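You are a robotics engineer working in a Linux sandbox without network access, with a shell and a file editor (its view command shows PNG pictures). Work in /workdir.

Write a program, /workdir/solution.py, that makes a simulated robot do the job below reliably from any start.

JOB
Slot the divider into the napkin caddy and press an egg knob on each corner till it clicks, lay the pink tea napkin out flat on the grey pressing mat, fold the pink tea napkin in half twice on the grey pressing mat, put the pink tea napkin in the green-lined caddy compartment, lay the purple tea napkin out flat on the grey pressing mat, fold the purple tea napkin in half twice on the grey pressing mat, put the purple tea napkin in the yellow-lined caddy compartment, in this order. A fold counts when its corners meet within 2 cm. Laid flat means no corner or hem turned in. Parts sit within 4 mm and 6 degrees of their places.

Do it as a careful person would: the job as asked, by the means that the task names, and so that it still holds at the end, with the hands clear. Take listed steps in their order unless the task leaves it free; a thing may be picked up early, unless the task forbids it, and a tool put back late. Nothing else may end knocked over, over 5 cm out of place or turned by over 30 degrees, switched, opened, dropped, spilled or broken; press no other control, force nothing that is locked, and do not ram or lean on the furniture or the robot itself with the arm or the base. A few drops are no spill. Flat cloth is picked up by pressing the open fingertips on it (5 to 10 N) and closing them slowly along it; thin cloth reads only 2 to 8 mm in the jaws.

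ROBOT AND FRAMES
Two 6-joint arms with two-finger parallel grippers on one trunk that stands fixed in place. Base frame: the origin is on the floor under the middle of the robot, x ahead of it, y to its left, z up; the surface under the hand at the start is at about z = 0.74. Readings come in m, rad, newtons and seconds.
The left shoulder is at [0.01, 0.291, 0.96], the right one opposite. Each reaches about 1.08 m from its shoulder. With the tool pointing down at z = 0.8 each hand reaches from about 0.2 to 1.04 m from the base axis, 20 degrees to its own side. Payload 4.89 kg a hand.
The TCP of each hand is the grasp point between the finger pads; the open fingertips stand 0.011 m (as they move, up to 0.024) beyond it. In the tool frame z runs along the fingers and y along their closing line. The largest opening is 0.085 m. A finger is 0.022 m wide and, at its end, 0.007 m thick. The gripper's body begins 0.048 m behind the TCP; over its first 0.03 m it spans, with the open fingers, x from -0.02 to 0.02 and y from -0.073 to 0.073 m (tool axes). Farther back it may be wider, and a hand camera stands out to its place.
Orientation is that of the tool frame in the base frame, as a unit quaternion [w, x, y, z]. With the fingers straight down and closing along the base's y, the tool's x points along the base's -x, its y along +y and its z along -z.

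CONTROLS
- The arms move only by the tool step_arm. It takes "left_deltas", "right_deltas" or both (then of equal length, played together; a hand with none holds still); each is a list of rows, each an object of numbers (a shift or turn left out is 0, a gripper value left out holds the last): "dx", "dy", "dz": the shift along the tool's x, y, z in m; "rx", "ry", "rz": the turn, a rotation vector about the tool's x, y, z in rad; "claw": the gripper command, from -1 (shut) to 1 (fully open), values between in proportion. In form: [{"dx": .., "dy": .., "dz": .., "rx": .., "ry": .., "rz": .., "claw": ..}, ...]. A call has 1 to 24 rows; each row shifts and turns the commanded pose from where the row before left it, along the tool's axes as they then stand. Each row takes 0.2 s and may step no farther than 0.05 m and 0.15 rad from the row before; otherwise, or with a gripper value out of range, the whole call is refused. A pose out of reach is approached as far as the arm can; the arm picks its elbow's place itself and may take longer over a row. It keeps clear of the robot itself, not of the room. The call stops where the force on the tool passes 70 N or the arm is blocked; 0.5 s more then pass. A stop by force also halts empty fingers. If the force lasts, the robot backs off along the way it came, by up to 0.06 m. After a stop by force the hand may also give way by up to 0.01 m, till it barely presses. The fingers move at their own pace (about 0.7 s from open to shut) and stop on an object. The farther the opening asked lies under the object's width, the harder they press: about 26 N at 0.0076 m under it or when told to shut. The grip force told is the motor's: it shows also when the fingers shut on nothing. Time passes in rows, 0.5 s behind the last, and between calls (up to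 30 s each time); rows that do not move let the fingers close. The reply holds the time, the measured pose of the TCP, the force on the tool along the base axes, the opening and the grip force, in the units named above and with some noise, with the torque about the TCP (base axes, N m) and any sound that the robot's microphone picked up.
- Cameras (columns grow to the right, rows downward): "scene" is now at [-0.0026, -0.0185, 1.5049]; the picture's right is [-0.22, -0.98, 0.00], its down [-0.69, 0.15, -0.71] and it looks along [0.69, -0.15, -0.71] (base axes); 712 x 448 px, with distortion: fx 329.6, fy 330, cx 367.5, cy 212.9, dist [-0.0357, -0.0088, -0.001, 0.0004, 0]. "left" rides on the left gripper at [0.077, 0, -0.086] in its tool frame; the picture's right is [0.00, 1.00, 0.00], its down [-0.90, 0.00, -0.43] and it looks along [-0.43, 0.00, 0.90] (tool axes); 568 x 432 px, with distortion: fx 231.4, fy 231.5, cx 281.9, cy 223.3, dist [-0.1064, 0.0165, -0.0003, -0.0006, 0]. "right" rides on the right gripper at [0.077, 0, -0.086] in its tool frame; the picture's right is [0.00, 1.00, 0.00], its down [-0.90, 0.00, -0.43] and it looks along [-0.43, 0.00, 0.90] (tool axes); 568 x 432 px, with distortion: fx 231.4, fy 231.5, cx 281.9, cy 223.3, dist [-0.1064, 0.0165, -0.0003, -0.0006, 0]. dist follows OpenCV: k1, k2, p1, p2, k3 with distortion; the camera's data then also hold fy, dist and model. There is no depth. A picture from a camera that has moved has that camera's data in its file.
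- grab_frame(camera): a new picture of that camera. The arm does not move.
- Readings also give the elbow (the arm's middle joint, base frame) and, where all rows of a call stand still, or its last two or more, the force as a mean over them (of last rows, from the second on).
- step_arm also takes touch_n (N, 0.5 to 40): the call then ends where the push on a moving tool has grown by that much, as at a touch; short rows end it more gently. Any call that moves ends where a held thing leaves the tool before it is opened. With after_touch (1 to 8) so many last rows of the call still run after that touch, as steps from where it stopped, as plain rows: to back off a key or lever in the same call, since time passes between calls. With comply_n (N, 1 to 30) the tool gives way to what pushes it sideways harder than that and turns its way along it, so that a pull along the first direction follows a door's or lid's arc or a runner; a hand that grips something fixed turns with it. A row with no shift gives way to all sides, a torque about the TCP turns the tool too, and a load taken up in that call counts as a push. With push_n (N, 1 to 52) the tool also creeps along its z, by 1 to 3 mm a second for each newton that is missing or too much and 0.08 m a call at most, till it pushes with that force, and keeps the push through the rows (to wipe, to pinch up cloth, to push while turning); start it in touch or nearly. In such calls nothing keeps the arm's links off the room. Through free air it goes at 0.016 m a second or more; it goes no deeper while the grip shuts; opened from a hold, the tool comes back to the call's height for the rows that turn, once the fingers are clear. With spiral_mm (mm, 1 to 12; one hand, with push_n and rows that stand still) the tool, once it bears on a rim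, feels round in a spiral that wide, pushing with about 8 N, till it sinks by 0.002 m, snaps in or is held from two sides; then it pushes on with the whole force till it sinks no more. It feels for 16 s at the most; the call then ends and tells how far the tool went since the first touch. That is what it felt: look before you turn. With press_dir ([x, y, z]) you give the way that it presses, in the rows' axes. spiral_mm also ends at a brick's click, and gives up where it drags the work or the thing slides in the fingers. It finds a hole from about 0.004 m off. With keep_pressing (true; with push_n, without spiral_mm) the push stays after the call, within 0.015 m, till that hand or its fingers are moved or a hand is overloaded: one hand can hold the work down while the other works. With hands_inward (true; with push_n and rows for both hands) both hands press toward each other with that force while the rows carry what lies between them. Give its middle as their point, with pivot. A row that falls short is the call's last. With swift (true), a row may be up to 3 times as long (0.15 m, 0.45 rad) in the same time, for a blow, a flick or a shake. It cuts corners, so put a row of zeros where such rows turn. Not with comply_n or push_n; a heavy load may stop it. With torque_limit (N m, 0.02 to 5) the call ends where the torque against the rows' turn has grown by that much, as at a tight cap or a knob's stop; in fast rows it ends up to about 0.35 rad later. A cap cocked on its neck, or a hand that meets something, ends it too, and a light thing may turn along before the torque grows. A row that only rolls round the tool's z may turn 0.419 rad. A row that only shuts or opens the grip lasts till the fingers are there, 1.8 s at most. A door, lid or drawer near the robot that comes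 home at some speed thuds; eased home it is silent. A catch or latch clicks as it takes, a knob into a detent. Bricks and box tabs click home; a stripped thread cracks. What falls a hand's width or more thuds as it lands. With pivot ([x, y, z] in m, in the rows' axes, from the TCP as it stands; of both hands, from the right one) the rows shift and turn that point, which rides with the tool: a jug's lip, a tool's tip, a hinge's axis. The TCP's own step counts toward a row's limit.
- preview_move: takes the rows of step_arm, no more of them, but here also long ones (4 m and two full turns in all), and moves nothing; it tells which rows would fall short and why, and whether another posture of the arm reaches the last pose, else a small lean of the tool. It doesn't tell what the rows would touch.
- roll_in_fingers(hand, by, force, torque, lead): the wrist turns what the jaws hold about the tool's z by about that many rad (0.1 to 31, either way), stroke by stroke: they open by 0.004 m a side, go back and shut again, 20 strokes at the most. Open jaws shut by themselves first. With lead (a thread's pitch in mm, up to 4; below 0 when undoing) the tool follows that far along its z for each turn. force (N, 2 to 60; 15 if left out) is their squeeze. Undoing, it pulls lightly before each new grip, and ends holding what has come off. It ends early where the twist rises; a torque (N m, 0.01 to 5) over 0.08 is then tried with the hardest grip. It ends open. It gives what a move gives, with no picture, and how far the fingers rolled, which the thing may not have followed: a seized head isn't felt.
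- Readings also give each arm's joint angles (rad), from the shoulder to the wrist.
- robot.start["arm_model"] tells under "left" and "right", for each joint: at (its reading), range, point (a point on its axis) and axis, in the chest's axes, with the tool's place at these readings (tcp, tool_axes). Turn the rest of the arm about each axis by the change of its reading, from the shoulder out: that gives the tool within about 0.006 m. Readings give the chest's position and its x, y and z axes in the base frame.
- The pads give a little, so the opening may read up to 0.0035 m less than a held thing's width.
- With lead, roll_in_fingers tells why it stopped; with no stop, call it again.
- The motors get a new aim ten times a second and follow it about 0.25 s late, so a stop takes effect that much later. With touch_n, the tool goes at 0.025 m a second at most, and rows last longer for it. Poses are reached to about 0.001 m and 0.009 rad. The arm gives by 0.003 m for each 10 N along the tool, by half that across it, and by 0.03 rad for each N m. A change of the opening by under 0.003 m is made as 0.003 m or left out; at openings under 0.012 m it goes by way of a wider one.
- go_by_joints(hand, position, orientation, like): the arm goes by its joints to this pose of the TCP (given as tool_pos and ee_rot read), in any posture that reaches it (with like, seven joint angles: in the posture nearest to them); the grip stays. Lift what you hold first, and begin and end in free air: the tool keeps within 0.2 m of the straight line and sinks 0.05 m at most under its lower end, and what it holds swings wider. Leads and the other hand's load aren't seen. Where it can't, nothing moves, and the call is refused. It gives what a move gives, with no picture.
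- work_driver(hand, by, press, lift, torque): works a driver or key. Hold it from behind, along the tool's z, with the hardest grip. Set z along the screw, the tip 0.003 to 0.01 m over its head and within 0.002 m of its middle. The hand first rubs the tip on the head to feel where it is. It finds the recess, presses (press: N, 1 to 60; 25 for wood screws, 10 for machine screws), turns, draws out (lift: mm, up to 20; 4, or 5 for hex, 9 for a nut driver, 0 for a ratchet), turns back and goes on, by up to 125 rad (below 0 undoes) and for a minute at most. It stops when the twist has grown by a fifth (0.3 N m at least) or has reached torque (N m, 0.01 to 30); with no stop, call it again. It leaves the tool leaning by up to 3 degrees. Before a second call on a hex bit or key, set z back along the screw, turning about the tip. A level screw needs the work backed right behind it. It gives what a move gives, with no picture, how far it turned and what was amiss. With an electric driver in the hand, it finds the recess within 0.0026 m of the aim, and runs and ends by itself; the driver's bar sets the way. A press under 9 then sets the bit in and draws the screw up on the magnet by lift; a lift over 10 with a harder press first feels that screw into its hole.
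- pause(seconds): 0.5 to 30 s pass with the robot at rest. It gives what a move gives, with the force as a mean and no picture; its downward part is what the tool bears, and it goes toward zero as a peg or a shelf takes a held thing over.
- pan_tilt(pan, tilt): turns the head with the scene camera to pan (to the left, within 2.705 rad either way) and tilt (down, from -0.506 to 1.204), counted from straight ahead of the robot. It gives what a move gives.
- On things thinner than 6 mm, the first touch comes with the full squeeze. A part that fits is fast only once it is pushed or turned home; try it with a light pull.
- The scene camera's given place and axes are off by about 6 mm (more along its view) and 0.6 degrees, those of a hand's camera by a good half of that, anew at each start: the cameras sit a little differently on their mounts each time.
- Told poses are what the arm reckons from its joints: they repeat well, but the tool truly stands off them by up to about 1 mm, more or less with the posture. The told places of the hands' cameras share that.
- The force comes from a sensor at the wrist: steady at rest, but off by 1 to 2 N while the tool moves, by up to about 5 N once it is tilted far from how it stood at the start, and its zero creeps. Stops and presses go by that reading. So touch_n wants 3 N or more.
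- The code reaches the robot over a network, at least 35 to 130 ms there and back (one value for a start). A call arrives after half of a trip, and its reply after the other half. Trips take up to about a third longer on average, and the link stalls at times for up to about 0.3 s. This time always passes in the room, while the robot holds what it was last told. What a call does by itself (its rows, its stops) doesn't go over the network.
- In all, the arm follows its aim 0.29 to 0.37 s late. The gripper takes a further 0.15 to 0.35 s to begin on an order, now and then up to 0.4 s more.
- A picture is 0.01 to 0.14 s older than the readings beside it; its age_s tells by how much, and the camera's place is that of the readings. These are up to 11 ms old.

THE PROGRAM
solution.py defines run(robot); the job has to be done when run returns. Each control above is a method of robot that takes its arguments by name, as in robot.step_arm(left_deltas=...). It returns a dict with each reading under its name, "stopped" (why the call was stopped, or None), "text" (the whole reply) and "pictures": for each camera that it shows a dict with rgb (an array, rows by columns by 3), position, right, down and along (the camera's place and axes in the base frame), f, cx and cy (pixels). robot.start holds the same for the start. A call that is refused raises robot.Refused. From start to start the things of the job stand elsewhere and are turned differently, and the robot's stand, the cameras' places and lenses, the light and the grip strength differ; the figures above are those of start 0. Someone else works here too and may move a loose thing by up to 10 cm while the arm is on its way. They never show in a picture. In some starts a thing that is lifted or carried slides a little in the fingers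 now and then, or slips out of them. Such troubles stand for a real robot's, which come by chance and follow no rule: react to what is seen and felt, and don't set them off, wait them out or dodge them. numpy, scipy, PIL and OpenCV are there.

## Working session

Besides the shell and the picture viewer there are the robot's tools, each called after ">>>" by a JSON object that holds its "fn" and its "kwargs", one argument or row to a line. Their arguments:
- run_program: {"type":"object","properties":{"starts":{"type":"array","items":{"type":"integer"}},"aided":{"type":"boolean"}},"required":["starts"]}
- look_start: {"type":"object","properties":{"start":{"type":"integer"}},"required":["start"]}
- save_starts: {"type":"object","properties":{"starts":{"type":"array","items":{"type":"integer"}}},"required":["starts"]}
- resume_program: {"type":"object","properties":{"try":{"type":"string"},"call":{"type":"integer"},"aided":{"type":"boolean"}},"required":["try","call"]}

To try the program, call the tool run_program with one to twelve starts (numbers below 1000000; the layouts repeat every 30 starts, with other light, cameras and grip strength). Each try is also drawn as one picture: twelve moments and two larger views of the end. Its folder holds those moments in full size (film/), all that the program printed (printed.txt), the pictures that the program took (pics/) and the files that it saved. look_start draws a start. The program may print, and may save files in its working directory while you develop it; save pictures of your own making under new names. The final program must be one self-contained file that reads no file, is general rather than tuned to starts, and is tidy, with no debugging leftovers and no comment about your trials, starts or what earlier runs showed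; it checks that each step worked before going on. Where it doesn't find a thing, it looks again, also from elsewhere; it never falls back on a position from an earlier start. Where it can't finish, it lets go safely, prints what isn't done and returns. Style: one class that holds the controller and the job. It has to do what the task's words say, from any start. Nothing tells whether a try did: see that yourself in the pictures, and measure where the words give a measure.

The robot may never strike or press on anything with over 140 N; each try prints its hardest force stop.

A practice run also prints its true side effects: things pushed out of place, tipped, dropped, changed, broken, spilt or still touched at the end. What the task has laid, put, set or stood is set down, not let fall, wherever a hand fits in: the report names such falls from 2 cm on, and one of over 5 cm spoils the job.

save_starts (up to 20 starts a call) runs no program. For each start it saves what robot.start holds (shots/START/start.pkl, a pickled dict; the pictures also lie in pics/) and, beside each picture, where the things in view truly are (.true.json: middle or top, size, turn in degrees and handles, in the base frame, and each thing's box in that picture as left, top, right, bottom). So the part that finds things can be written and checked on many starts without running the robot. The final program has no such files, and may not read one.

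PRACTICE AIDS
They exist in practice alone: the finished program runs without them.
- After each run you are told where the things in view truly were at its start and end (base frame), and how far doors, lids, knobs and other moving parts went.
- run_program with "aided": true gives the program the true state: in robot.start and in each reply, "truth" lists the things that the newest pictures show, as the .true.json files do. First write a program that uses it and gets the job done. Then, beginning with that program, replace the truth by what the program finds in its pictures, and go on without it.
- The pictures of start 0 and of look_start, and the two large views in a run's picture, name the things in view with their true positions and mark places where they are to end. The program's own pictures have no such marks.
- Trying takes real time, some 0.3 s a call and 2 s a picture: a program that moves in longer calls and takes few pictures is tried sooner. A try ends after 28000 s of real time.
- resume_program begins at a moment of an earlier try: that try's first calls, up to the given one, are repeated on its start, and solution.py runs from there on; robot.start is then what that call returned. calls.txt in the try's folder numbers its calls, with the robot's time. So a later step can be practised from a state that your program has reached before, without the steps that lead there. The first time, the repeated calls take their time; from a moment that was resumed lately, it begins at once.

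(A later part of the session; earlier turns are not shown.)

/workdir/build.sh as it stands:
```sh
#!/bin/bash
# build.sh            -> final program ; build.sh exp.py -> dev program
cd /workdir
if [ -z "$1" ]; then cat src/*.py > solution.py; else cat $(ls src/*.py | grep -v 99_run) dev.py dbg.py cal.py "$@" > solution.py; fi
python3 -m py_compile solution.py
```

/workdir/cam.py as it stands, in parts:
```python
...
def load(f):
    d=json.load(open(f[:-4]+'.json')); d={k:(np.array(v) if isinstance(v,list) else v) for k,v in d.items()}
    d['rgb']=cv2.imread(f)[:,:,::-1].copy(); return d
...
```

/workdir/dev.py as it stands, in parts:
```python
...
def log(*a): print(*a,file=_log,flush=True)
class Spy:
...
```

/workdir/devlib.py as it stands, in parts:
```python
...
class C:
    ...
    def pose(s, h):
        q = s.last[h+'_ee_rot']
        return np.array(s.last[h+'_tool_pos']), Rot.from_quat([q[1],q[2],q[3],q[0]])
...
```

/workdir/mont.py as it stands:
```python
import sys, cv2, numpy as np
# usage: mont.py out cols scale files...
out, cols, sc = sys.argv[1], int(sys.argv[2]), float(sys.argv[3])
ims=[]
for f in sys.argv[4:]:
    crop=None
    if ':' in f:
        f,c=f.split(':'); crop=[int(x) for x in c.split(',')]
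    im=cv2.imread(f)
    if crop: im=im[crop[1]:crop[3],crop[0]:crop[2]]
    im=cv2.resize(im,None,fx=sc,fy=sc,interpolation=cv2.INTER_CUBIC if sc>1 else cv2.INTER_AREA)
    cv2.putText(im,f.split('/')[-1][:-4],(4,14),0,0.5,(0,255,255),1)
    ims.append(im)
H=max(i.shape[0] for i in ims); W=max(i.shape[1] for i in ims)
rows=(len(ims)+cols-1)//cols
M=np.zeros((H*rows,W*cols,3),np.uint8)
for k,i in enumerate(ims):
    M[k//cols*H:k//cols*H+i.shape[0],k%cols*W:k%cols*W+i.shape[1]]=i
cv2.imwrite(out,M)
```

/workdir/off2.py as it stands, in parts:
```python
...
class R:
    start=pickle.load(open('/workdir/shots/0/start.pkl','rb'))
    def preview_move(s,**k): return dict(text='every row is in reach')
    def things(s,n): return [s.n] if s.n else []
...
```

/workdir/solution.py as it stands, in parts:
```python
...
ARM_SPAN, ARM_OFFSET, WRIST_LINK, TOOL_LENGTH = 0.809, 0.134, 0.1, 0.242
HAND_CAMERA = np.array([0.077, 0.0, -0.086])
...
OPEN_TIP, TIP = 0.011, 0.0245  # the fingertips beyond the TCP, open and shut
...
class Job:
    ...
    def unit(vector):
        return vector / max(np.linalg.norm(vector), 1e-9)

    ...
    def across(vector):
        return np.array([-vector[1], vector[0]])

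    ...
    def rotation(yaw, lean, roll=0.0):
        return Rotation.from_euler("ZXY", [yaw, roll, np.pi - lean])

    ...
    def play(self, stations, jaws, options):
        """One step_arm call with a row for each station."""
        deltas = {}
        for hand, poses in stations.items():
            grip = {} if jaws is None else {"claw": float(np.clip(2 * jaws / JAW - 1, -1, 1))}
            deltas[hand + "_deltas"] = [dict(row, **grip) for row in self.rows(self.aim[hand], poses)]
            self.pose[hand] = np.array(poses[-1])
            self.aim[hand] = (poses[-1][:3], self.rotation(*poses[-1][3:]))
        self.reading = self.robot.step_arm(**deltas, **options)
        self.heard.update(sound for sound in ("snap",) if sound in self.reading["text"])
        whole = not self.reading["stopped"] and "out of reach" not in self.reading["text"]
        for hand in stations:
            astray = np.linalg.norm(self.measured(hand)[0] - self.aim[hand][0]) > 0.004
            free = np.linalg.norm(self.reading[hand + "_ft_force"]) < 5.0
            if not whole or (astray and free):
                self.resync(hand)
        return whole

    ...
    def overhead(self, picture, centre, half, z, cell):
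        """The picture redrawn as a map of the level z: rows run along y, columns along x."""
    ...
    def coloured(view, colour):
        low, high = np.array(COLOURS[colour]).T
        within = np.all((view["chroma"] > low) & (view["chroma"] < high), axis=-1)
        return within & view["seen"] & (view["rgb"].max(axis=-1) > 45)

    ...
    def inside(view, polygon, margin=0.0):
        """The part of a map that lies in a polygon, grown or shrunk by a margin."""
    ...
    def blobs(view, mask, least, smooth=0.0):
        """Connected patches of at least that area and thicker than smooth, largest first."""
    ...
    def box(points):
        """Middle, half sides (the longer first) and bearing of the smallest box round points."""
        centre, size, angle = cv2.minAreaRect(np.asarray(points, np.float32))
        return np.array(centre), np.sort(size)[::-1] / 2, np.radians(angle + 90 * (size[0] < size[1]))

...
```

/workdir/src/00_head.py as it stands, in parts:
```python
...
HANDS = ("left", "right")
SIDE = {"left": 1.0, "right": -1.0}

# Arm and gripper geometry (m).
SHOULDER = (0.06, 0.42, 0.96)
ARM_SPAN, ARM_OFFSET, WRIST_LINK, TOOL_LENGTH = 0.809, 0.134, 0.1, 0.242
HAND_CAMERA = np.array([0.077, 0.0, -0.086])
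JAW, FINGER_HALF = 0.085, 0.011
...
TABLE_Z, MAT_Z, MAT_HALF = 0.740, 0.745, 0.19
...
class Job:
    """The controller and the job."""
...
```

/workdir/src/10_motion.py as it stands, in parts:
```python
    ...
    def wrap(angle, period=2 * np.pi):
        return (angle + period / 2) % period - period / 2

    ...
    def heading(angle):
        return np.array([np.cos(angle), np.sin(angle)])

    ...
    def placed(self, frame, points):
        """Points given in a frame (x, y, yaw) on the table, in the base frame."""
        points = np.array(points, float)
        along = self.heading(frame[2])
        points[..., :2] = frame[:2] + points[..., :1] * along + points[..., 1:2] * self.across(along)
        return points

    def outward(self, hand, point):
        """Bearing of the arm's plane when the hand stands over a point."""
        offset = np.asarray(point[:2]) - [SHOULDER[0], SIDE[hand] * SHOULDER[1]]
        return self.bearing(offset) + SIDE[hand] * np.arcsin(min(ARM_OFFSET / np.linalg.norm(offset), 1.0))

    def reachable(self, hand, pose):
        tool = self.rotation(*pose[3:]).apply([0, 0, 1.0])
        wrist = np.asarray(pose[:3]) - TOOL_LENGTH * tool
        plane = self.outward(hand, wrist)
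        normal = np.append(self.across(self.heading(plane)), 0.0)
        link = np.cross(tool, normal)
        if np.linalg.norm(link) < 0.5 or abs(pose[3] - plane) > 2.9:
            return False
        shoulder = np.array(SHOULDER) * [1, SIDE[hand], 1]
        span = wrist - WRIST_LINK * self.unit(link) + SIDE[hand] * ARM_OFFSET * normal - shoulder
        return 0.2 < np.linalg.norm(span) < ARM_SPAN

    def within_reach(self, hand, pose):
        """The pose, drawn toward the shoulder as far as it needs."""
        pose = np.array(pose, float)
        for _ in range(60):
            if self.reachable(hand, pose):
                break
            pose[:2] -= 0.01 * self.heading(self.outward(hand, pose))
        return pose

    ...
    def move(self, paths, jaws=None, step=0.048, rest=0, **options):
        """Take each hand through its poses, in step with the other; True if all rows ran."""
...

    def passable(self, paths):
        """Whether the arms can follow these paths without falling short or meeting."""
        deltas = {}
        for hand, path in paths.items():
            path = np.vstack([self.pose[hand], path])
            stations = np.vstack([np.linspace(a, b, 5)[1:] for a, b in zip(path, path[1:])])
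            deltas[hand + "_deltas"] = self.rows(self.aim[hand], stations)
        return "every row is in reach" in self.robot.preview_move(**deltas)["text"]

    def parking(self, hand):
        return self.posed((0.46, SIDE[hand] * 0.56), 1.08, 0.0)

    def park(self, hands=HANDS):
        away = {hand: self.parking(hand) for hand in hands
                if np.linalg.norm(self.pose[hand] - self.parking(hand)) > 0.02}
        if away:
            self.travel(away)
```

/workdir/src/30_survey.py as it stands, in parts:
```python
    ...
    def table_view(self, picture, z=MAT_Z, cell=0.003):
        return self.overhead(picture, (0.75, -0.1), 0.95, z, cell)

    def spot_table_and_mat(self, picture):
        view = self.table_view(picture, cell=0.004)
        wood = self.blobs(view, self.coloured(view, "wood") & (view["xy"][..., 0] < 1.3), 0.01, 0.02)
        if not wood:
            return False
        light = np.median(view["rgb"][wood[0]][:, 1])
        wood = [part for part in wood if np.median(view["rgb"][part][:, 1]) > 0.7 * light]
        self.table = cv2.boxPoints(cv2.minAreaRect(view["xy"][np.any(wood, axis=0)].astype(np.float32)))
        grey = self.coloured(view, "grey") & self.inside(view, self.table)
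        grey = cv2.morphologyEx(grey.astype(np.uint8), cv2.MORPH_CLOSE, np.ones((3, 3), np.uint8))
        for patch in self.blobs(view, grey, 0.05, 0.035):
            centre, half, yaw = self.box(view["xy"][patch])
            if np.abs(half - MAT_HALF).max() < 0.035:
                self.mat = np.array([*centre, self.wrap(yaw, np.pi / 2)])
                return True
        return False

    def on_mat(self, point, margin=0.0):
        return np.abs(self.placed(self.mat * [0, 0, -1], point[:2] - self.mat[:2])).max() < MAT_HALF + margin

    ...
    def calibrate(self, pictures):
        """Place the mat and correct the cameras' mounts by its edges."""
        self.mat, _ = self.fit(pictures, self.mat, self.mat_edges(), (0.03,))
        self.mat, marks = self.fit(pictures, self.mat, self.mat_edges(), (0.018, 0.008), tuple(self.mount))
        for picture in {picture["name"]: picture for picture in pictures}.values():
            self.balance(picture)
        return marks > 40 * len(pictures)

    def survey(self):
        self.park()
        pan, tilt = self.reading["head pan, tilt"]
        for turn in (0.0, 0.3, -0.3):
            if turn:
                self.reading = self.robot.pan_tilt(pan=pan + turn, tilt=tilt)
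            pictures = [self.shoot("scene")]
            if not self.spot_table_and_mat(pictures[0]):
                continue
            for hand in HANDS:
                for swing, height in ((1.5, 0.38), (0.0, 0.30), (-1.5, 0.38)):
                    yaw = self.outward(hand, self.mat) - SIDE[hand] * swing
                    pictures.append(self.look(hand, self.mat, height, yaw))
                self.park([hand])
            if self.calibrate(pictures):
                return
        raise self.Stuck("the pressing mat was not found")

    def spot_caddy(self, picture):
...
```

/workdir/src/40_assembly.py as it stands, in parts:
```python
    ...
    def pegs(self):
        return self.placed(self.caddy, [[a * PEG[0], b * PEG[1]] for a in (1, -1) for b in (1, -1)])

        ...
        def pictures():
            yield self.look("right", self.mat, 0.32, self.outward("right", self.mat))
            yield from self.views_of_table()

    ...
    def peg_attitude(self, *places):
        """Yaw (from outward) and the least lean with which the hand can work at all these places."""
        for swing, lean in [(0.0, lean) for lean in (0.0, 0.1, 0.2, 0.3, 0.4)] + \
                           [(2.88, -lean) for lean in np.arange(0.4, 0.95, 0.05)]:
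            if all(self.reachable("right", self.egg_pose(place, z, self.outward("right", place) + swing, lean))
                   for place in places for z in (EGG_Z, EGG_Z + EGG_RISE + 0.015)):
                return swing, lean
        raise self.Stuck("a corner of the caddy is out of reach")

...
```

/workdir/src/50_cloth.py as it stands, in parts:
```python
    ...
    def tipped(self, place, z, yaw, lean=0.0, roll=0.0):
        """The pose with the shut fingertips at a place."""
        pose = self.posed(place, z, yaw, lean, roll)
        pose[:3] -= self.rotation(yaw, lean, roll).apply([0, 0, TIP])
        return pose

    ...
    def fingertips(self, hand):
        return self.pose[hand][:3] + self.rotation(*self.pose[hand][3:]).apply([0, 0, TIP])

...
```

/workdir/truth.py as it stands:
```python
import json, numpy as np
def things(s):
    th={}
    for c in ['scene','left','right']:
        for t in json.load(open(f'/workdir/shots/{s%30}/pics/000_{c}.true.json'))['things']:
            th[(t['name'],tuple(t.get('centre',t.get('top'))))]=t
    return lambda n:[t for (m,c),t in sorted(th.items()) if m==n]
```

```bash
cd /workdir
cat > e22.py <<'E'
def run(robot):
    r=Spy(robot); r.quiet=True; j=Job(r); out=[]
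    import zlib
    seed=zlib.crc32(repr(robot.start['left_tool_pos']).encode()+robot.start['pictures']['scene']['rgb'][:4].tobytes()); rng=np.random.default_rng(seed)
    j.park()
    for k in range(22):
        c=np.array([rng.uniform(.45,.72),rng.uniform(-.25,.1)]); a=rng.uniform(-1.9,1.9); u=j.heading(np.pi/2+a)   # from right to left
        leans=[(0,0),(0,0),(.15,.15),(.27,.27),(.1,.3),(.3,.1)][rng.integers(6)]
        def poses(d,wide=0):
            P={}
            for h,l in zip(HANDS,leans):
                p=c+SIDE[h]*(u*d/2+[0,wide]); yaw=a-SIDE[h]*np.pi/2; inb=abs(yaw-j.outward(h,p))>2.85
                P[h]=j.tipped(p,0.90,yaw+inb*SIDE[h]*np.pi,l*(1-2*inb))
            return P
        if not all(j.reachable(h,p) for d in (.3,.05) for h,p in poses(d).items()): continue
        j.move({h:[j.pose[h]+[0,SIDE[h]*.1,0,0,0,0]] for h in HANDS}) if np.linalg.norm(j.pose['left'][:2]-j.pose['right'][:2])<.4 else 0
        if not j.move({h:[j.within_reach(h,poses(.3,.12)[h]),poses(.3)[h]] for h in HANDS},0.026,rest=1):
            log('skip',c,a,leans,j.reading['stopped']); continue
        ds=np.linspace(.3,.03,25)[1:]
        ok=j.move({h:[poses(d)[h] for d in ds] for h in HANDS})
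        import re
        m=re.search(r'row (\d+)',j.reading['text']); row=int(m.group(1)) if m else 24
        d=np.linalg.norm(j.fingertips('left')[:2]-j.fingertips('right')[:2])
        log('c',c,'a %.2f'%a,leans,'row',row,'aim %.3f'%ds[row-1],'now %.3f'%d,j.reading['stopped'],'would meet' in j.reading['text'])
        out.append(dict(c=c,a=a,leans=leans,aim=poses(ds[row-1]),now={h:j.pose[h].copy() for h in HANDS},text=j.reading['text'],elbow={h:j.reading[h+'_elbow'] for h in HANDS}))
        j.move({h:[poses(.3)[h]] for h in HANDS})
    pickle.dump(out,open('meet.pkl','wb'))
E
./build.sh e22.py
```

```text
(no output)
```

>>> {"fn": "run_program", "kwargs": {
  "starts": [2,7,20],
  "aided": true
}}

```text
start 2: the program ran to its end; ended at 253 s after 88 calls; force stops 0; side effects: none; picture: runs/044_start2/film.png
truly, at the start (base frame, m): napkin caddy middle [0.704, -0.336, 0.76], turned -97.0 degrees; caddy divider middle [0.677, -0.044, 0.771], turned -86.0 degrees; egg knob middle [0.633, -0.05, 0.76], turned 84.0 degrees; egg knob middle [0.46, 0.0, 0.76], turned 44.0 degrees; egg knob middle [0.568, -0.091, 0.76], turned 28.0 degrees; egg knob middle [0.632, 0.128, 0.76], turned -126.0 degrees; tea napkin middle [0.491, 0.344, 0.76], its own corners [[0.537, 0.441, 0.742], [0.51, 0.34, 0.741], [0.443, 0.229, 0.741], [0.511, 0.358, 0.785]], 20% lying open; grey pressing mat top [0.603, -0.008, 0.745], turned -90.0 degrees; green-lined caddy compartment top [0.609, -0.324, 0.748], turned -97.0 degrees; tea napkin middle [0.789, 0.329, 0.757], its own corners [[0.682, 0.341, 0.752], [0.764, 0.299, 0.741], [0.88, 0.268, 0.741], [0.781, 0.383, 0.741]], 19% lying open; yellow-lined caddy compartment top [0.8, -0.347, 0.748],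 turned -97.0 degrees
truly, at the end (base frame, m): napkin caddy middle [0.704, -0.336, 0.76], turned -97.0 degrees; caddy divider middle [0.677, -0.044, 0.771], turned -86.0 degrees; egg knob middle [0.633, -0.05, 0.76], turned 84.0 degrees; egg knob middle [0.46, 0.0, 0.76], turned 44.0 degrees; egg knob middle [0.568, -0.091, 0.76], turned 28.0 degrees; egg knob middle [0.632, 0.128, 0.76], turned -126.0 degrees; tea napkin middle [0.491, 0.344, 0.76], its own corners [[0.537, 0.441, 0.742], [0.51, 0.34, 0.741], [0.443, 0.229, 0.741], [0.511, 0.358, 0.785]], 20% lying open; grey pressing mat top [0.603, -0.008, 0.745], turned -90.0 degrees; green-lined caddy compartment top [0.609, -0.324, 0.748], turned -97.0 degrees; tea napkin middle [0.789, 0.329, 0.757], its own corners [[0.682, 0.341, 0.752], [0.764, 0.299, 0.741], [0.88, 0.268, 0.741], [0.781, 0.383, 0.741]], 19% lying open; yellow-lined caddy compartment top [0.8, -0.347, 0.748], turned -97.0 degrees

start 7: the program ran to its end; ended at 204 s after 75 calls; force stops 0; side effects: none; picture: runs/044_start7/film.png
truly, at the start (base frame, m): napkin caddy middle [0.704, -0.407, 0.76], turned 103.0 degrees; caddy divider middle [0.697, -0.124, 0.771], turned -79.0 degrees; egg knob middle [0.781, -0.016, 0.76], turned -84.0 degrees; egg knob middle [0.523, 0.014, 0.76], turned 85.0 degrees; egg knob middle [0.519, -0.042, 0.76], turned 164.0 degrees; egg knob middle [0.612, -0.158, 0.76], turned -159.0 degrees; tea napkin middle [0.534, 0.286, 0.762], its own corners [[0.551, 0.381, 0.741], [0.557, 0.276, 0.74], [0.502, 0.181, 0.741], [0.556, 0.292, 0.795]], 18% lying open; grey pressing mat top [0.653, -0.058, 0.745], turned -90.0 degrees; green-lined caddy compartment top [0.798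, -0.385, 0.748], turned 103.0 degrees; tea napkin middle [0.823, 0.264, 0.755], its own corners [[0.704, 0.305, 0.751], [0.734, 0.247, 0.747], [0.946, 0.23, 0.741], [0.855, 0.38, 0.744]], 30% lying open; yellow-lined caddy compartment top [0.611, -0.429, 0.748], turned 103.0 degrees
truly, at the end (base frame, m): napkin caddy middle [0.704, -0.407, 0.76], turned 103.0 degrees; caddy divider middle [0.697, -0.124, 0.771], turned -79.0 degrees; egg knob middle [0.781, -0.016, 0.76], turned -84.0 degrees; egg knob middle [0.523, 0.014, 0.76], turned 85.0 degrees; egg knob middle [0.519, -0.042, 0.76], turned 164.0 degrees; egg knob middle [0.612, -0.158, 0.76], turned -159.0 degrees; tea napkin middle [0.534, 0.286, 0.762], its own corners [[0.551, 0.381, 0.741], [0.557, 0.276, 0.74], [0.502, 0.181, 0.741], [0.556, 0.292, 0.795]], 18% lying open; grey pressing mat top [0.653, -0.058, 0.745], turned -90.0 degrees; green-lined caddy compartment top [0.798, -0.385, 0.748], turned 103.0 degrees; tea napkin middle [0.823, 0.264, 0.755], its own corners [[0.704, 0.305, 0.751], [0.734, 0.247, 0.747], [0.946, 0.23, 0.741], [0.855, 0.38, 0.744]], 30% lying open; yellow-lined caddy compartment top [0.611, -0.429, 0.748], turned 103.0 degrees

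start 20: the program ran to its end; ended at 245 s after 83 calls; force stops 0; side effects: none; picture: runs/044_start20/film.png
truly, at the start (base frame, m): napkin caddy middle [0.647, -0.512, 0.76], turned -87.0 degrees; caddy divider middle [0.674, -0.09, 0.771], turned -108.0 degrees; egg knob middle [0.531, 0.033, 0.76], turned 29.0 degrees; egg knob middle [0.676, -0.233, 0.76], turned 152.0 degrees; egg knob middle [0.603, -0.125, 0.76], turned 124.0 degrees; egg knob middle [0.513, -0.228, 0.76], turned -20.0 degrees; tea napkin middle [0.491, 0.241, 0.757], its own corners [[0.534, 0.334, 0.741], [0.52, 0.202, 0.741], [0.439, 0.129, 0.741], [0.502, 0.244, 0.78]], 20% lying open; grey pressing mat top [0.603, -0.108, 0.745], turned -90.0 degrees; green-lined caddy compartment top [0.551, -0.517, 0.748], turned -87.0 degrees; tea napkin middle [0.69, 0.252, 0.759], its own corners [[0.584, 0.289, 0.751], [0.656, 0.243, 0.741], [0.777, 0.166, 0.741], [0.678, 0.301, 0.753]], 21% lying open; yellow-lined caddy compartment top [0.743, -0.507, 0.748], turned -87.0 degrees
truly, at the end (base frame, m): napkin caddy middle [0.647, -0.512, 0.76], turned -87.0 degrees; caddy divider middle [0.674, -0.09, 0.771], turned -108.0 degrees; egg knob middle [0.531, 0.033, 0.76], turned 29.0 degrees; egg knob middle [0.676, -0.233, 0.76], turned 152.0 degrees; egg knob middle [0.603, -0.125, 0.76], turned 124.0 degrees; egg knob middle [0.513, -0.228, 0.76], turned -20.0 degrees; tea napkin middle [0.491, 0.241, 0.757], its own corners [[0.534, 0.334, 0.741], [0.52, 0.202, 0.741], [0.439, 0.129, 0.741], [0.502, 0.244, 0.78]], 20% lying open; grey pressing mat top [0.603, -0.108, 0.745], turned -90.0 degrees; green-lined caddy compartment top [0.551, -0.517,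 0.748], turned -87.0 degrees; tea napkin middle [0.69, 0.252, 0.759], its own corners [[0.584, 0.289, 0.751], [0.656, 0.243, 0.741], [0.777, 0.166, 0.741], [0.678, 0.301, 0.753]], 21% lying open
```

```bash
cd /workdir && cat > t8.py <<'E'
import pickle,runpy,glob,numpy as np
from scipy.optimize import least_squares
np.set_printoptions(precision=3,suppress=True,linewidth=200)
G=runpy.run_path('solution.py'); Job=G['Job']; globals().update({k:v for k,v in G.items() if k.isupper()})
class R: start=pickle.load(open('shots/0/start.pkl','rb'))
j=Job(R())
D=[d for f in sorted(glob.glob('runs/044_*/meet.pkl')) for d in pickle.load(open(f,'rb'))]
def parts(hand,pose):
    Rm=j.rotation(*pose[3:]); tool=Rm.apply([0,0,1.]); W=pose[:3]-TOOL_LENGTH*tool
    n=np.append(j.across(j.heading(j.outward(hand,W))),0); link=j.unit(np.cross(tool,n))
    W2=W-WRIST_LINK*link; L=lambda a,b:np.linspace(a,b,12)
    return dict(grip=L(pose[:3]-.05*tool,pose[:3]-.14*tool),tool=L(pose[:3]-.14*tool,W),link=L(W,W2),w1=L(W2,W2+SIDE[hand]*ARM_OFFSET*n),cam=(pose[:3]+Rm.apply(HAND_CAMERA))[None],tip=L(pose[:3],pose[:3]+.02*tool))
def ds(P):
    A,B=parts('left',P['left']),parts('right',P['right'])
    return sorted((np.linalg.norm(A[a][:,None]-B[b],axis=2).min(),a,b) for a in A for b in B)
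if __name__=='__main__':
  for d in sorted(D,key=lambda d:(d['leans'],d['a'])):
    sp=lambda P:np.linalg.norm(np.subtract(*[P[h][:2]+j.rotation(*P[h][3:]).apply([0,0,TIP])[:2] for h in HANDS]))
    k='meet' if 'would meet' in d['text'] else 'block' if 'blocked' in d['text'] else 'reach' if 'out of reach' in d['text'] else 'none'
    print(d['leans'],'a %5.2f'%d['a'],d['c'],k,'aim %.3f now %.3f'%(sp(d['aim']),sp(d['now'])),' '.join('%s-%s %.3f'%(a,b,x) for x,a,b in ds(d['now'])[:3]))
E
python3 t8.py; grep -h skip runs/044_*/log.txt
```

```text
(0, 0) a -1.88 [ 0.5495 -0.0484] block aim 0.176 now 0.202 link-link 0.109 link-tool 0.109 w1-link 0.109
(0, 0) a -1.86 [ 0.563  -0.0447] block aim 0.187 now 0.207 link-link 0.113 link-tool 0.113 w1-link 0.113
(0, 0) a -1.81 [ 0.4991 -0.0858] block aim 0.165 now 0.196 link-link 0.109 link-tool 0.109 w1-link 0.109
(0, 0) a -1.74 [0.6859 0.031 ] block aim 0.187 now 0.210 link-link 0.111 link-tool 0.111 w1-link 0.111
(0, 0) a -1.62 [ 0.5799 -0.0045] block aim 0.165 now 0.194 link-link 0.110 link-tool 0.110 w1-link 0.110
(0, 0) a -1.36 [ 0.5517 -0.1428] block aim 0.086 now 0.115 link-link 0.086 link-tool 0.086 w1-link 0.088
(0, 0) a -0.71 [ 0.4607 -0.2243] meet aim 0.075 now 0.093 tip-tip 0.094 grip-grip 0.102 grip-tip 0.111
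(0, 0) a -0.66 [ 0.4693 -0.2111] block aim 0.075 now 0.104 tip-tip 0.104 grip-grip 0.106 grip-tool 0.109
(0, 0) a -0.65 [0.5371 0.0609] block aim 0.075 now 0.103 tip-tip 0.103 grip-grip 0.106 link-link 0.107
(0, 0) a -0.53 [ 0.5348 -0.046 ] meet aim 0.075 now 0.092 tip-tip 0.093 grip-grip 0.101 tip-grip 0.110
(0, 0) a -0.31 [ 0.5244 -0.0679] block aim 0.064 now 0.100 tip-tip 0.100 grip-grip 0.105 grip-tool 0.111
(0, 0) a -0.20 [0.6492 0.0092] meet aim 0.075 now 0.092 tip-tip 0.093 grip-grip 0.101 tip-grip 0.110
(0, 0) a  0.00 [0.5362 0.067 ] block aim 0.064 now 0.103 tip-tip 0.103 grip-grip 0.106 grip-tool 0.109
(0, 0) a  0.45 [ 0.5594 -0.0077] block aim 0.064 now 0.099 tip-tip 0.099 grip-grip 0.104 grip-tool 0.110
(0, 0) a  0.95 [ 0.6208 -0.0274] block aim 0.075 now 0.107 link-link 0.088 tool-link 0.088 link-w1 0.096
(0, 0) a  1.01 [ 0.6127 -0.1946] block aim 0.120 now 0.146 link-link 0.086 link-w1 0.086 tool-link 0.086
(0, 0) a  1.02 [ 0.6038 -0.1064] block aim 0.086 now 0.116 link-link 0.081 tool-link 0.081 link-w1 0.083
(0, 0) a  1.47 [ 0.4971 -0.195 ] block aim 0.176 now 0.207 link-link 0.112 link-w1 0.112 tool-link 0.112
(0, 0) a  1.60 [ 0.4522 -0.0648] block aim 0.165 now 0.189 link-link 0.105 link-w1 0.105 tool-link 0.105
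(0, 0) a  1.85 [ 0.488  -0.0495] block aim 0.176 now 0.208 link-link 0.111 link-w1 0.111 tool-link 0.111
(0, 0) a  1.86 [ 0.5511 -0.0685] block aim 0.176 now 0.207 link-link 0.107 link-w1 0.107 tool-link 0.107
(0.1, 0.3) a -1.02 [ 0.6241 -0.1621] none aim 0.030 now 0.030 tip-tip 0.032 grip-grip 0.060 grip-tip 0.068
(0.1, 0.3) a -0.53 [0.5672 0.0922] none aim 0.030 now 0.030 tip-tip 0.032 grip-grip 0.060 grip-tip 0.068
(0.1, 0.3) a  0.51 [ 0.6615 -0.149 ] none aim 0.030 now 0.030 tip-tip 0.032 grip-grip 0.060 grip-tip 0.068
(0.1, 0.3) a  0.54 [ 0.5348 -0.2389] none aim 0.030 now 0.030 tip-tip 0.032 grip-grip 0.060 grip-tip 0.068
(0.1, 0.3) a  1.10 [ 0.4599 -0.2172] block aim 0.030 now 0.061 tip-tip 0.063 grip-tip 0.088 grip-grip 0.090
(0.1, 0.3) a  1.78 [ 0.474  -0.0315] block aim 0.075 now 0.095 grip-cam 0.068 tool-cam 0.080 tip-tip 0.097
(0.15, 0.15) a -1.53 [0.6335 0.09  ] block aim 0.109 now 0.118 link-link 0.111 link-tool 0.111 w1-link 0.111
(0.15, 0.15) a -0.85 [0.5544 0.0217] none aim 0.030 now 0.030 tip-tip 0.031 grip-grip 0.052 grip-tip 0.067
(0.15, 0.15) a -0.64 [0.5867 0.0855] none aim 0.030 now 0.030 tip-tip 0.031 grip-grip 0.052 grip-tip 0.067
(0.15, 0.15) a -0.52 [0.5252 0.053 ] none aim 0.030 now 0.030 tip-tip 0.031 grip-grip 0.052 grip-tip 0.067
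(0.15, 0.15) a  0.31 [ 0.5001 -0.1226] none aim 0.030 now 0.030 tip-tip 0.031 grip-grip 0.052 grip-tip 0.067
(0.15, 0.15) a  0.73 [ 0.5259 -0.1999] none aim 0.030 now 0.030 tip-tip 0.031 grip-grip 0.052 grip-tip 0.067
(0.15, 0.15) a  0.93 [ 0.5455 -0.0733] none aim 0.030 now 0.030 tip-tip 0.031 grip-grip 0.052 grip-tip 0.067
(0.15, 0.15) a  1.62 [0.5156 0.0012] block aim 0.075 now 0.103 link-link 0.102 link-w1 0.102 tool-link 0.102
(0.15, 0.15) a  1.63 [ 0.6607 -0.1264] block aim 0.109 now 0.129 grip-cam 0.086 tool-cam 0.102 link-link 0.112
(0.15, 0.15) a  1.63 [ 0.6405 -0.1541] block aim 0.109 now 0.127 grip-cam 0.085 tool-cam 0.101 link-link 0.111
(0.27, 0.27) a -1.61 [0.4628 0.0557] meet aim 0.030 now 0.039 tip-tip 0.041 grip-tip 0.082 grip-grip 0.082
(0.27, 0.27) a -1.01 [ 0.5865 -0.0186] none aim 0.030 now 0.030 tip-tip 0.032 grip-grip 0.070 grip-tip 0.074
(0.27, 0.27) a -0.90 [0.6082 0.0002] none aim 0.030 now 0.030 tip-tip 0.032 grip-grip 0.070 grip-tip 0.074
(0.27, 0.27) a -0.28 [ 0.6508 -0.0573] none aim 0.030 now 0.030 tip-tip 0.032 grip-grip 0.070 grip-tip 0.074
(0.27, 0.27) a  0.17 [ 0.5103 -0.1987] none aim 0.030 now 0.030 tip-tip 0.032 grip-grip 0.070 grip-tip 0.074
(0.27, 0.27) a  0.20 [ 0.6553 -0.2291] none aim 0.030 now 0.030 tip-tip 0.032 grip-grip 0.070 grip-tip 0.074
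(0.27, 0.27) a  1.04 [0.5041 0.047 ] none aim 0.030 now 0.030 tip-tip 0.032 grip-grip 0.070 grip-tip 0.074
(0.27, 0.27) a  1.10 [ 0.6534 -0.0091] none aim 0.030 now 0.030 tip-tip 0.032 grip-grip 0.070 grip-tip 0.074
(0.27, 0.27) a  1.20 [ 0.4681 -0.0988] none aim 0.030 now 0.030 tip-tip 0.032 grip-grip 0.070 grip-tip 0.074
(0.3, 0.1) a -1.73 [0.453  0.0027] meet aim 0.075 now 0.079 tip-tip 0.081 link-link 0.101 link-tool 0.101
(0.3, 0.1) a -1.25 [0.5603 0.0885] none aim 0.030 now 0.030 tip-tip 0.032 grip-grip 0.060 tip-grip 0.068
(0.3, 0.1) a -1.10 [0.5426 0.0513] none aim 0.030 now 0.030 tip-tip 0.032 grip-grip 0.060 tip-grip 0.068
(0.3, 0.1) a -0.69 [ 0.4743 -0.1356] none aim 0.030 now 0.030 tip-tip 0.032 grip-grip 0.060 tip-grip 0.068
(0.3, 0.1) a -0.60 [ 0.5782 -0.1014] none aim 0.030 now 0.030 tip-tip 0.032 grip-grip 0.060 tip-grip 0.068
(0.3, 0.1) a -0.59 [ 0.5558 -0.1504] none aim 0.030 now 0.030 tip-tip 0.032 grip-grip 0.060 tip-grip 0.068
(0.3, 0.1) a  0.09 [ 0.5903 -0.1208] none aim 0.030 now 0.030 tip-tip 0.032 grip-grip 0.060 tip-grip 0.068
(0.3, 0.1) a  0.40 [0.6227 0.0345] none aim 0.030 now 0.030 tip-tip 0.032 grip-grip 0.060 tip-grip 0.068
(0.3, 0.1) a  0.51 [0.5367 0.0218] none aim 0.030 now 0.030 tip-tip 0.032 grip-grip 0.060 tip-grip 0.068
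(0.3, 0.1) a  0.81 [ 0.6749 -0.1514] none aim 0.030 now 0.030 tip-tip 0.032 grip-grip 0.060 tip-grip 0.068
(0.3, 0.1) a  1.24 [0.6373 0.0277] none aim 0.030 now 0.030 tip-tip 0.032 grip-grip 0.060 tip-grip 0.068
(0.3, 0.1) a  1.35 [ 0.5242 -0.0759] block aim 0.030 now 0.050 tip-tip 0.053 tip-grip 0.084 grip-grip 0.086
```

```bash
cd /workdir && python3 - <<'E'
import re
p='src/10_motion.py'; s=open(p).read()
a=s.index('    def reachable(self'); b=s.index('    def within_reach(')
s=s[:a]+'''    def skeleton(self, hand, pose):
        """Where the camera, the flange and the wrist's three joints are in a pose."""
        rotation = self.rotation(*pose[3:])
        camera, flange, wrist = pose[:3] + rotation.apply([HAND_CAMERA, [0, 0, -FLANGE], [0, 0, -TOOL_LENGTH]])
        normal = np.append(self.across(self.heading(self.outward(hand, wrist))), 0.0)
        bend = wrist - WRIST_LINK * self.unit(np.cross(flange - wrist, normal))
        return np.array([camera, flange, wrist, bend, bend + SIDE[hand] * ARM_OFFSET * normal])

    def reachable(self, hand, pose):
        """Whether the arm can take a pose and stays clear of the wall behind the table."""
        joints = self.skeleton(hand, pose)
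        if self.table is not None and np.max(joints[:3, 0] + WALL_GAPS) > self.table[:, 0].max():
            return False
        span = np.linalg.norm(joints[-1] - np.array(SHOULDER) * [1, SIDE[hand], 1])
        return 0.2 < span < ARM_SPAN and abs(pose[3] - self.outward(hand, joints[2])) < 2.9

    def apart(self, poses):
        """Whether the two wrists keep clear of each other in these poses."""
        if len(poses) < 2:
            return True
        left, right = (np.vstack([joints[:1], *np.linspace(joints[1:-1], joints[2:], 6)])
                       for joints in (self.skeleton(hand, poses[hand]) for hand in HANDS))
        return np.linalg.norm(left[:, None] - right, axis=2).min() > WRIST_GAP

'''+s[b:]
a=s.index('    def passable(self'); b=s.index('    def parking(')
s=s[:a]+s[b:]
open(p,'w').write(s)

p='src/00_head.py'; s=open(p).read()
s=s.replace('''ARM_SPAN, ARM_OFFSET, WRIST_LINK, TOOL_LENGTH = 0.809, 0.134, 0.1, 0.242
''','''ARM_SPAN, ARM_OFFSET, WRIST_LINK, TOOL_LENGTH, FLANGE = 0.809, 0.134, 0.1, 0.242, 0.14
WRIST_GAP = 0.094  # between the axes of the two wrists
WALL_GAPS = (0.05, 0.058, 0.072)  # from the wall to the camera, the flange and the wrist
''')
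open(p,'w').write(s)

p='src/30_survey.py'; s=open(p).read()
a=s.index('    def spot_table_and_mat('); b=s.index('    def on_mat(')
s=s[:a]+'''    def spot_mat(self, picture):
        """The mat's rough frame: a grey square with wood around it."""
        view = self.table_view(picture, cell=0.004)
        wood = self.coloured(view, "wood")
        grey = cv2.morphologyEx(self.coloured(view, "grey").astype(np.uint8), cv2.MORPH_CLOSE, np.ones((3, 3), np.uint8))
        for patch in self.blobs(view, grey, 0.05, 0.035):
            centre, half, yaw = self.box(view["xy"][patch])
            frame = np.array([*centre, self.wrap(yaw, np.pi / 2)])
            square = self.placed(frame, MAT_HALF * SQUARE)
            around = self.inside(view, square, 0.04) & ~self.inside(view, square, 0.01)
            if np.abs(half - MAT_HALF).max() < 0.035 and wood[around].mean() > 0.3:
                return frame
        return None

    def spot_table(self, picture):
        """The corners of the wooden top on which the mat lies."""
        view = self.overhead(picture, self.mat, 0.7, TABLE_Z, 0.002)
        mat = self.inside(view, self.placed(self.mat, MAT_HALF * SQUARE), 0.01)
        top = max(self.blobs(view, self.coloured(view, "wood") | mat, 0.1, 0.02), key=lambda patch: patch[mat].sum())
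        xs, ys = (np.ma.masked_where(~top, view["xy"][..., axis]) for axis in (0, 1))
        xs = xs[mat.any(axis=1)]
        near, far = np.ma.median(xs.min(axis=1)), np.ma.median(xs.max(axis=1))
        right, left = np.percentile(ys.min(axis=0).compressed(), 25), np.percentile(ys.max(axis=0).compressed(), 75)
        return np.array([[far, left], [far, right], [near, right], [near, left]])

'''+s[b:]
s=s.replace('''            if not self.spot_table_and_mat(pictures[0]):
                continue
''','''            self.mat = self.spot_mat(pictures[0])
            if self.mat is None:
                continue
            self.table = self.spot_table(pictures[0])
''').replace('''            if self.calibrate(pictures):
                return
''','''            if self.calibrate(pictures):
                self.table = self.spot_table(pictures[0])
                return
''')
open(p,'w').write(s)
p='src/00_head.py'; s=open(p).read()
s=s.replace('''SIDE = {"left": 1.0, "right": -1.0}
''','''SIDE = {"left": 1.0, "right": -1.0}
SQUARE = np.array([[1.0, 1], [1, -1], [-1, -1], [-1, 1]])
''')
open(p,'w').write(s)
p='src/40_assembly.py'; s=open(p).read()
s=s.replace('for lean in (0.0, 0.1, 0.2, 0.3, 0.4)] +','for lean in (0.0, 0.1, -0.1, 0.2, -0.2, 0.3, -0.3, 0.4)] +')
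open(p,'w').write(s)
E
./build.sh && cat > t6.py <<'E'
import pickle,runpy,numpy as np,cv2,json,glob
from truth import things
np.set_printoptions(precision=3,suppress=True,linewidth=200)
G=runpy.run_path('solution.py'); Job=G['Job']
class R: pass
for s in range(30):
    r=R(); r.start=pickle.load(open(f'shots/{s}/start.pkl','rb')); j=Job(r)
    p=dict(r.start['pictures']['scene'],name='scene'); j.mat=j.spot_mat(p)
    if j.mat is None: print(s,'no mat'); continue
    T=things(s); m=np.array(T('grey pressing mat')[0]['top']) if T('grey pressing mat') else None
    t=j.spot_table(p); rel=t[[2,0]]-j.mat[:2]
    c=T('napkin caddy')[0]; out=''
    j.table=t-j.mat[:2]+m[:2]
    j.caddy=np.array([*c['centre'][:2],np.radians(c['yaw']+90)])
    for k in range(4):
        try: out+=' %s'%sorted(set((round(a),round(float(b),2)) for a,b in [j.peg_attitude(np.array(e['centre'][:2]),j.pegs()[k]) for e in T('egg knob')]))
        except j.Stuck: out+=' STUCK'
    print(s,'err',j.mat[:2]-m[:2],rel.ravel(),out)
E
python3 t6.py
```

```text
0 err [0.007 0.002] [-0.22  -0.547  0.446  0.552]  [(0, 0.0)] [(0, 0.0)] [(0, 0.4)] [(0, 0.0)]
1 err [-0.019  0.006] [-0.216 -0.594  0.44   0.546]  [(0, 0.0)] [(0, 0.0)] [(0, 0.1)] [(0, 0.0)]
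2 err [-0.006  0.005] [-0.22  -0.588  0.44   0.548]  [(0, 0.0)] [(0, 0.0)] [(0, 0.0)] [(0, 0.0)]
3 err [-0.007 -0.008] [-0.218 -0.594  0.436  0.538]  [(0, 0.0)] [(0, 0.0)] [(0, 0.0)] [(0, 0.0)]
4 err [-0.013  0.008] [-0.224 -0.586  0.434  0.55 ]  [(0, 0.0)] [(0, 0.0)] [(0, 0.0)] [(0, 0.0)]
5 err [0.005 0.008] [-0.2   -0.598  0.454  0.558]  [(0, 0.0)] [(0, 0.0)] [(0, 0.0)] [(0, 0.0)]
6 err [0.003 0.004] [-0.23  -0.592  0.442  0.55 ]  [(0, 0.0)] [(0, 0.0)] [(0, 0.0)] [(0, 0.0)]
7 err [-0.009 -0.016] [-0.22  -0.606  0.456  0.552]  [(0, 0.0)] [(0, 0.0)] [(0, 0.0)] [(0, 0.0)]
8 err [ 0.017 -0.002] [-0.238 -0.598  0.46   0.566]  [(0, 0.0)] [(0, 0.0)] [(0, 0.3)] [(0, 0.3)]
9 err [-0.007 -0.014] [-0.216 -0.592  0.434  0.536]  [(0, 0.2)] [(0, 0.1)] [(0, 0.0)] [(0, 0.0)]
10 err [ 0.021 -0.01 ] [-0.234 -0.604  0.454  0.558]  [(0, 0.1)] [(0, 0.0)] [(0, 0.0)] [(0, 0.0)]
11 err [-0.003  0.006] [-0.21  -0.582  0.436  0.304]  [(0, 0.0)] [(0, 0.0)] [(0, 0.0)] [(0, 0.0)]
12 err [-0.015 -0.   ] [-0.228 -0.39   0.44   0.55 ]  [(0, 0.0)] [(0, 0.0)] [(0, 0.0)] [(0, 0.0)]
13 err [0.005 0.002] [-0.216 -0.594  0.454  0.556]  [(3, -0.5)] [(3, -0.7)] [(0, 0.0)] [(0, 0.0)]
14 err [-0.005 -0.012] [-0.216 -0.594  0.438  0.546]  [(0, 0.2)] [(0, 0.0)] [(0, 0.0)] [(0, 0.0)]
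15 err [0.011 0.012] [-0.228 -0.272  0.424  0.341]  [(0, 0.0)] [(0, 0.0)] [(0, 0.0)] [(0, 0.0)]
16 err [0.009 0.004] [-0.23  -0.596  0.452  0.55 ]  [(0, 0.0)] [(0, 0.0)] [(0, 0.0)] [(0, 0.0)]
17 err [-0.019  0.004] [-0.222 -0.592  0.444  0.546]  [(0, 0.0)] [(0, 0.0)] [(0, 0.0)] [(0, -0.1)]
18 err [-0.007 -0.006] [-0.23  -0.596  0.442  0.554]  [(0, 0.0)] [(0, 0.0)] [(0, 0.0)] [(0, 0.0)]
19 err [0.011 0.01 ] [-0.222 -0.594  0.444  0.552]  [(0, 0.0)] [(0, 0.0)] [(0, 0.0)] [(0, 0.0)]
20 err [-0.001  0.004] [-0.23  -0.594  0.45   0.548]  [(0, 0.0)] [(0, 0.0)] [(0, 0.0)] [(0, 0.0)]
21 err [-0.007  0.008] [-0.218 -0.58   0.436  0.542]  [(0, 0.0)] [(0, 0.0)] [(0, 0.0)] [(0, 0.0)]
22 err [-0.007 -0.   ] [-0.218 -0.594  0.444  0.55 ]  [(0, 0.0)] [(0, 0.0)] [(0, 0.0)] [(0, 0.0)]
23 err [0.009 0.006] [-0.23  -0.606  0.458  0.558]  [(0, 0.0)] [(0, 0.0)] [(0, 0.0)] [(0, 0.0)]
24 err [-0.015  0.008] [-0.228 -0.586  0.434  0.546]  [(0, 0.0)] [(0, 0.0)] [(0, 0.1)] [(0, 0.0)]
25 err [0.007 0.002] [-0.228 -0.608  0.444  0.548]  [(0, 0.0)] [(0, 0.0)] [(0, 0.0)] [(0, 0.0)]
26 err [0.003 0.016] [-0.226 -0.586  0.446  0.556]  [(0, 0.0)] [(0, 0.0)] [(0, 0.0)] [(0, 0.0)]
27 err [-0.001  0.012] [-0.214 -0.606  0.452  0.556]  [(0, 0.0)] [(0, 0.0)] [(0, 0.0)] [(0, 0.1)]
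28 err [ 0.001 -0.022] [-0.218 -0.58   0.44   0.56 ]  [(0, 0.2)] [(0, 0.4)] [(0, 0.0)] [(0, 0.0)]
29 err [0.001 0.012] [-0.228 -0.592  0.436  0.55 ]  [(0, 0.0)] [(0, 0.0)] [(0, 0.0)] [(0, 0.0)]
```

```bash
cd /workdir && cat cam.py | head -20; cat > t9.py <<'E'
import pickle,runpy,numpy as np,cv2,json,glob,re
np.set_printoptions(precision=3,suppress=True,linewidth=200)
G=runpy.run_path('solution.py'); Job=G['Job']
class R: start=pickle.load(open('shots/0/start.pkl','rb'))
def pic(f):
    d=json.load(open(f[:-4]+'.json')); d={k:(np.array(v) if isinstance(v,list) else v) for k,v in d.items()}; d['rgb']=cv2.imread(f)[...,::-1].copy(); d['name']=f[:-4].split('_')[-1]; return d
if __name__=='__main__':
  seen=set(); fs=[]
  for f in sorted(glob.glob('runs/0[14]*/pics/002_scene.png')):
    s=int(re.search(r'start(\d+)',f).group(1))
    if s in seen: continue
    seen.add(s); j=Job(R()); p=pic(f); j.mat=j.spot_mat(p); t=j.spot_table(p); print(s,(t[[2,0]]-j.mat[:2]).ravel()); fs.append(f)
  import os; os.system('python3 mont.py tmp/m.png 3 0.6 '+' '.join(fs))
E
python3 t9.py
```

```text
import json, numpy as np, cv2
def load(f):
    d=json.load(open(f[:-4]+'.json')); d={k:(np.array(v) if isinstance(v,list) else v) for k,v in d.items()}
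    d['rgb']=cv2.imread(f)[:,:,::-1].copy(); return d
def K(p): return np.array([[p['f'],0,p['cx']],[0,p['fy'],p['cy']],[0,0,1]])
def proj(p,X):
    X=np.atleast_2d(X)-p['position']; A=np.array([p['right'],p['down'],p['along']])
    c=X@A.T; x,y=c[:,0]/c[:,2],c[:,1]/c[:,2]; k1,k2,p1,p2,k3=p['dist']; r=x*x+y*y; s=1+r*(k1+r*(k2+r*k3))
    return np.stack([p['f']*(x*s+2*p1*x*y+p2*(r+2*x*x))+p['cx'],p['fy']*(y*s+p1*(r+2*y*y)+2*p2*x*y)+p['cy']],1)
def ortho(p,c,yaw,w,h,z,res):
    u=np.array([np.cos(yaw),np.sin(yaw),0]); v=np.array([-u[1],u[0],0])
    a,b=np.meshgrid(np.arange(-w,w+1)*res,np.arange(-h,h+1)*res)
    X=np.array([c[0],c[1],z])+a[...,None]*u-b[...,None]*v
    m=proj(p,X.reshape(-1,3)).reshape(*a.shape,2).astype(np.float32)
    return cv2.remap(p['rgb'],m[...,0],m[...,1],cv2.INTER_CUBIC)
0 [-0.218 -0.6    0.45   0.55 ]
13 [-0.214 -0.598  0.456  0.558]
2 [-0.218 -0.588  0.44   0.548]
28 [-0.218 -0.596  0.444  0.544]
7 [-0.22  -0.608  0.456  0.55 ]
1 [-0.212 -0.594  0.438  0.546]
17 [-0.222 -0.592  0.444  0.546]
5 [-0.2   -0.596  0.474  0.558]
```

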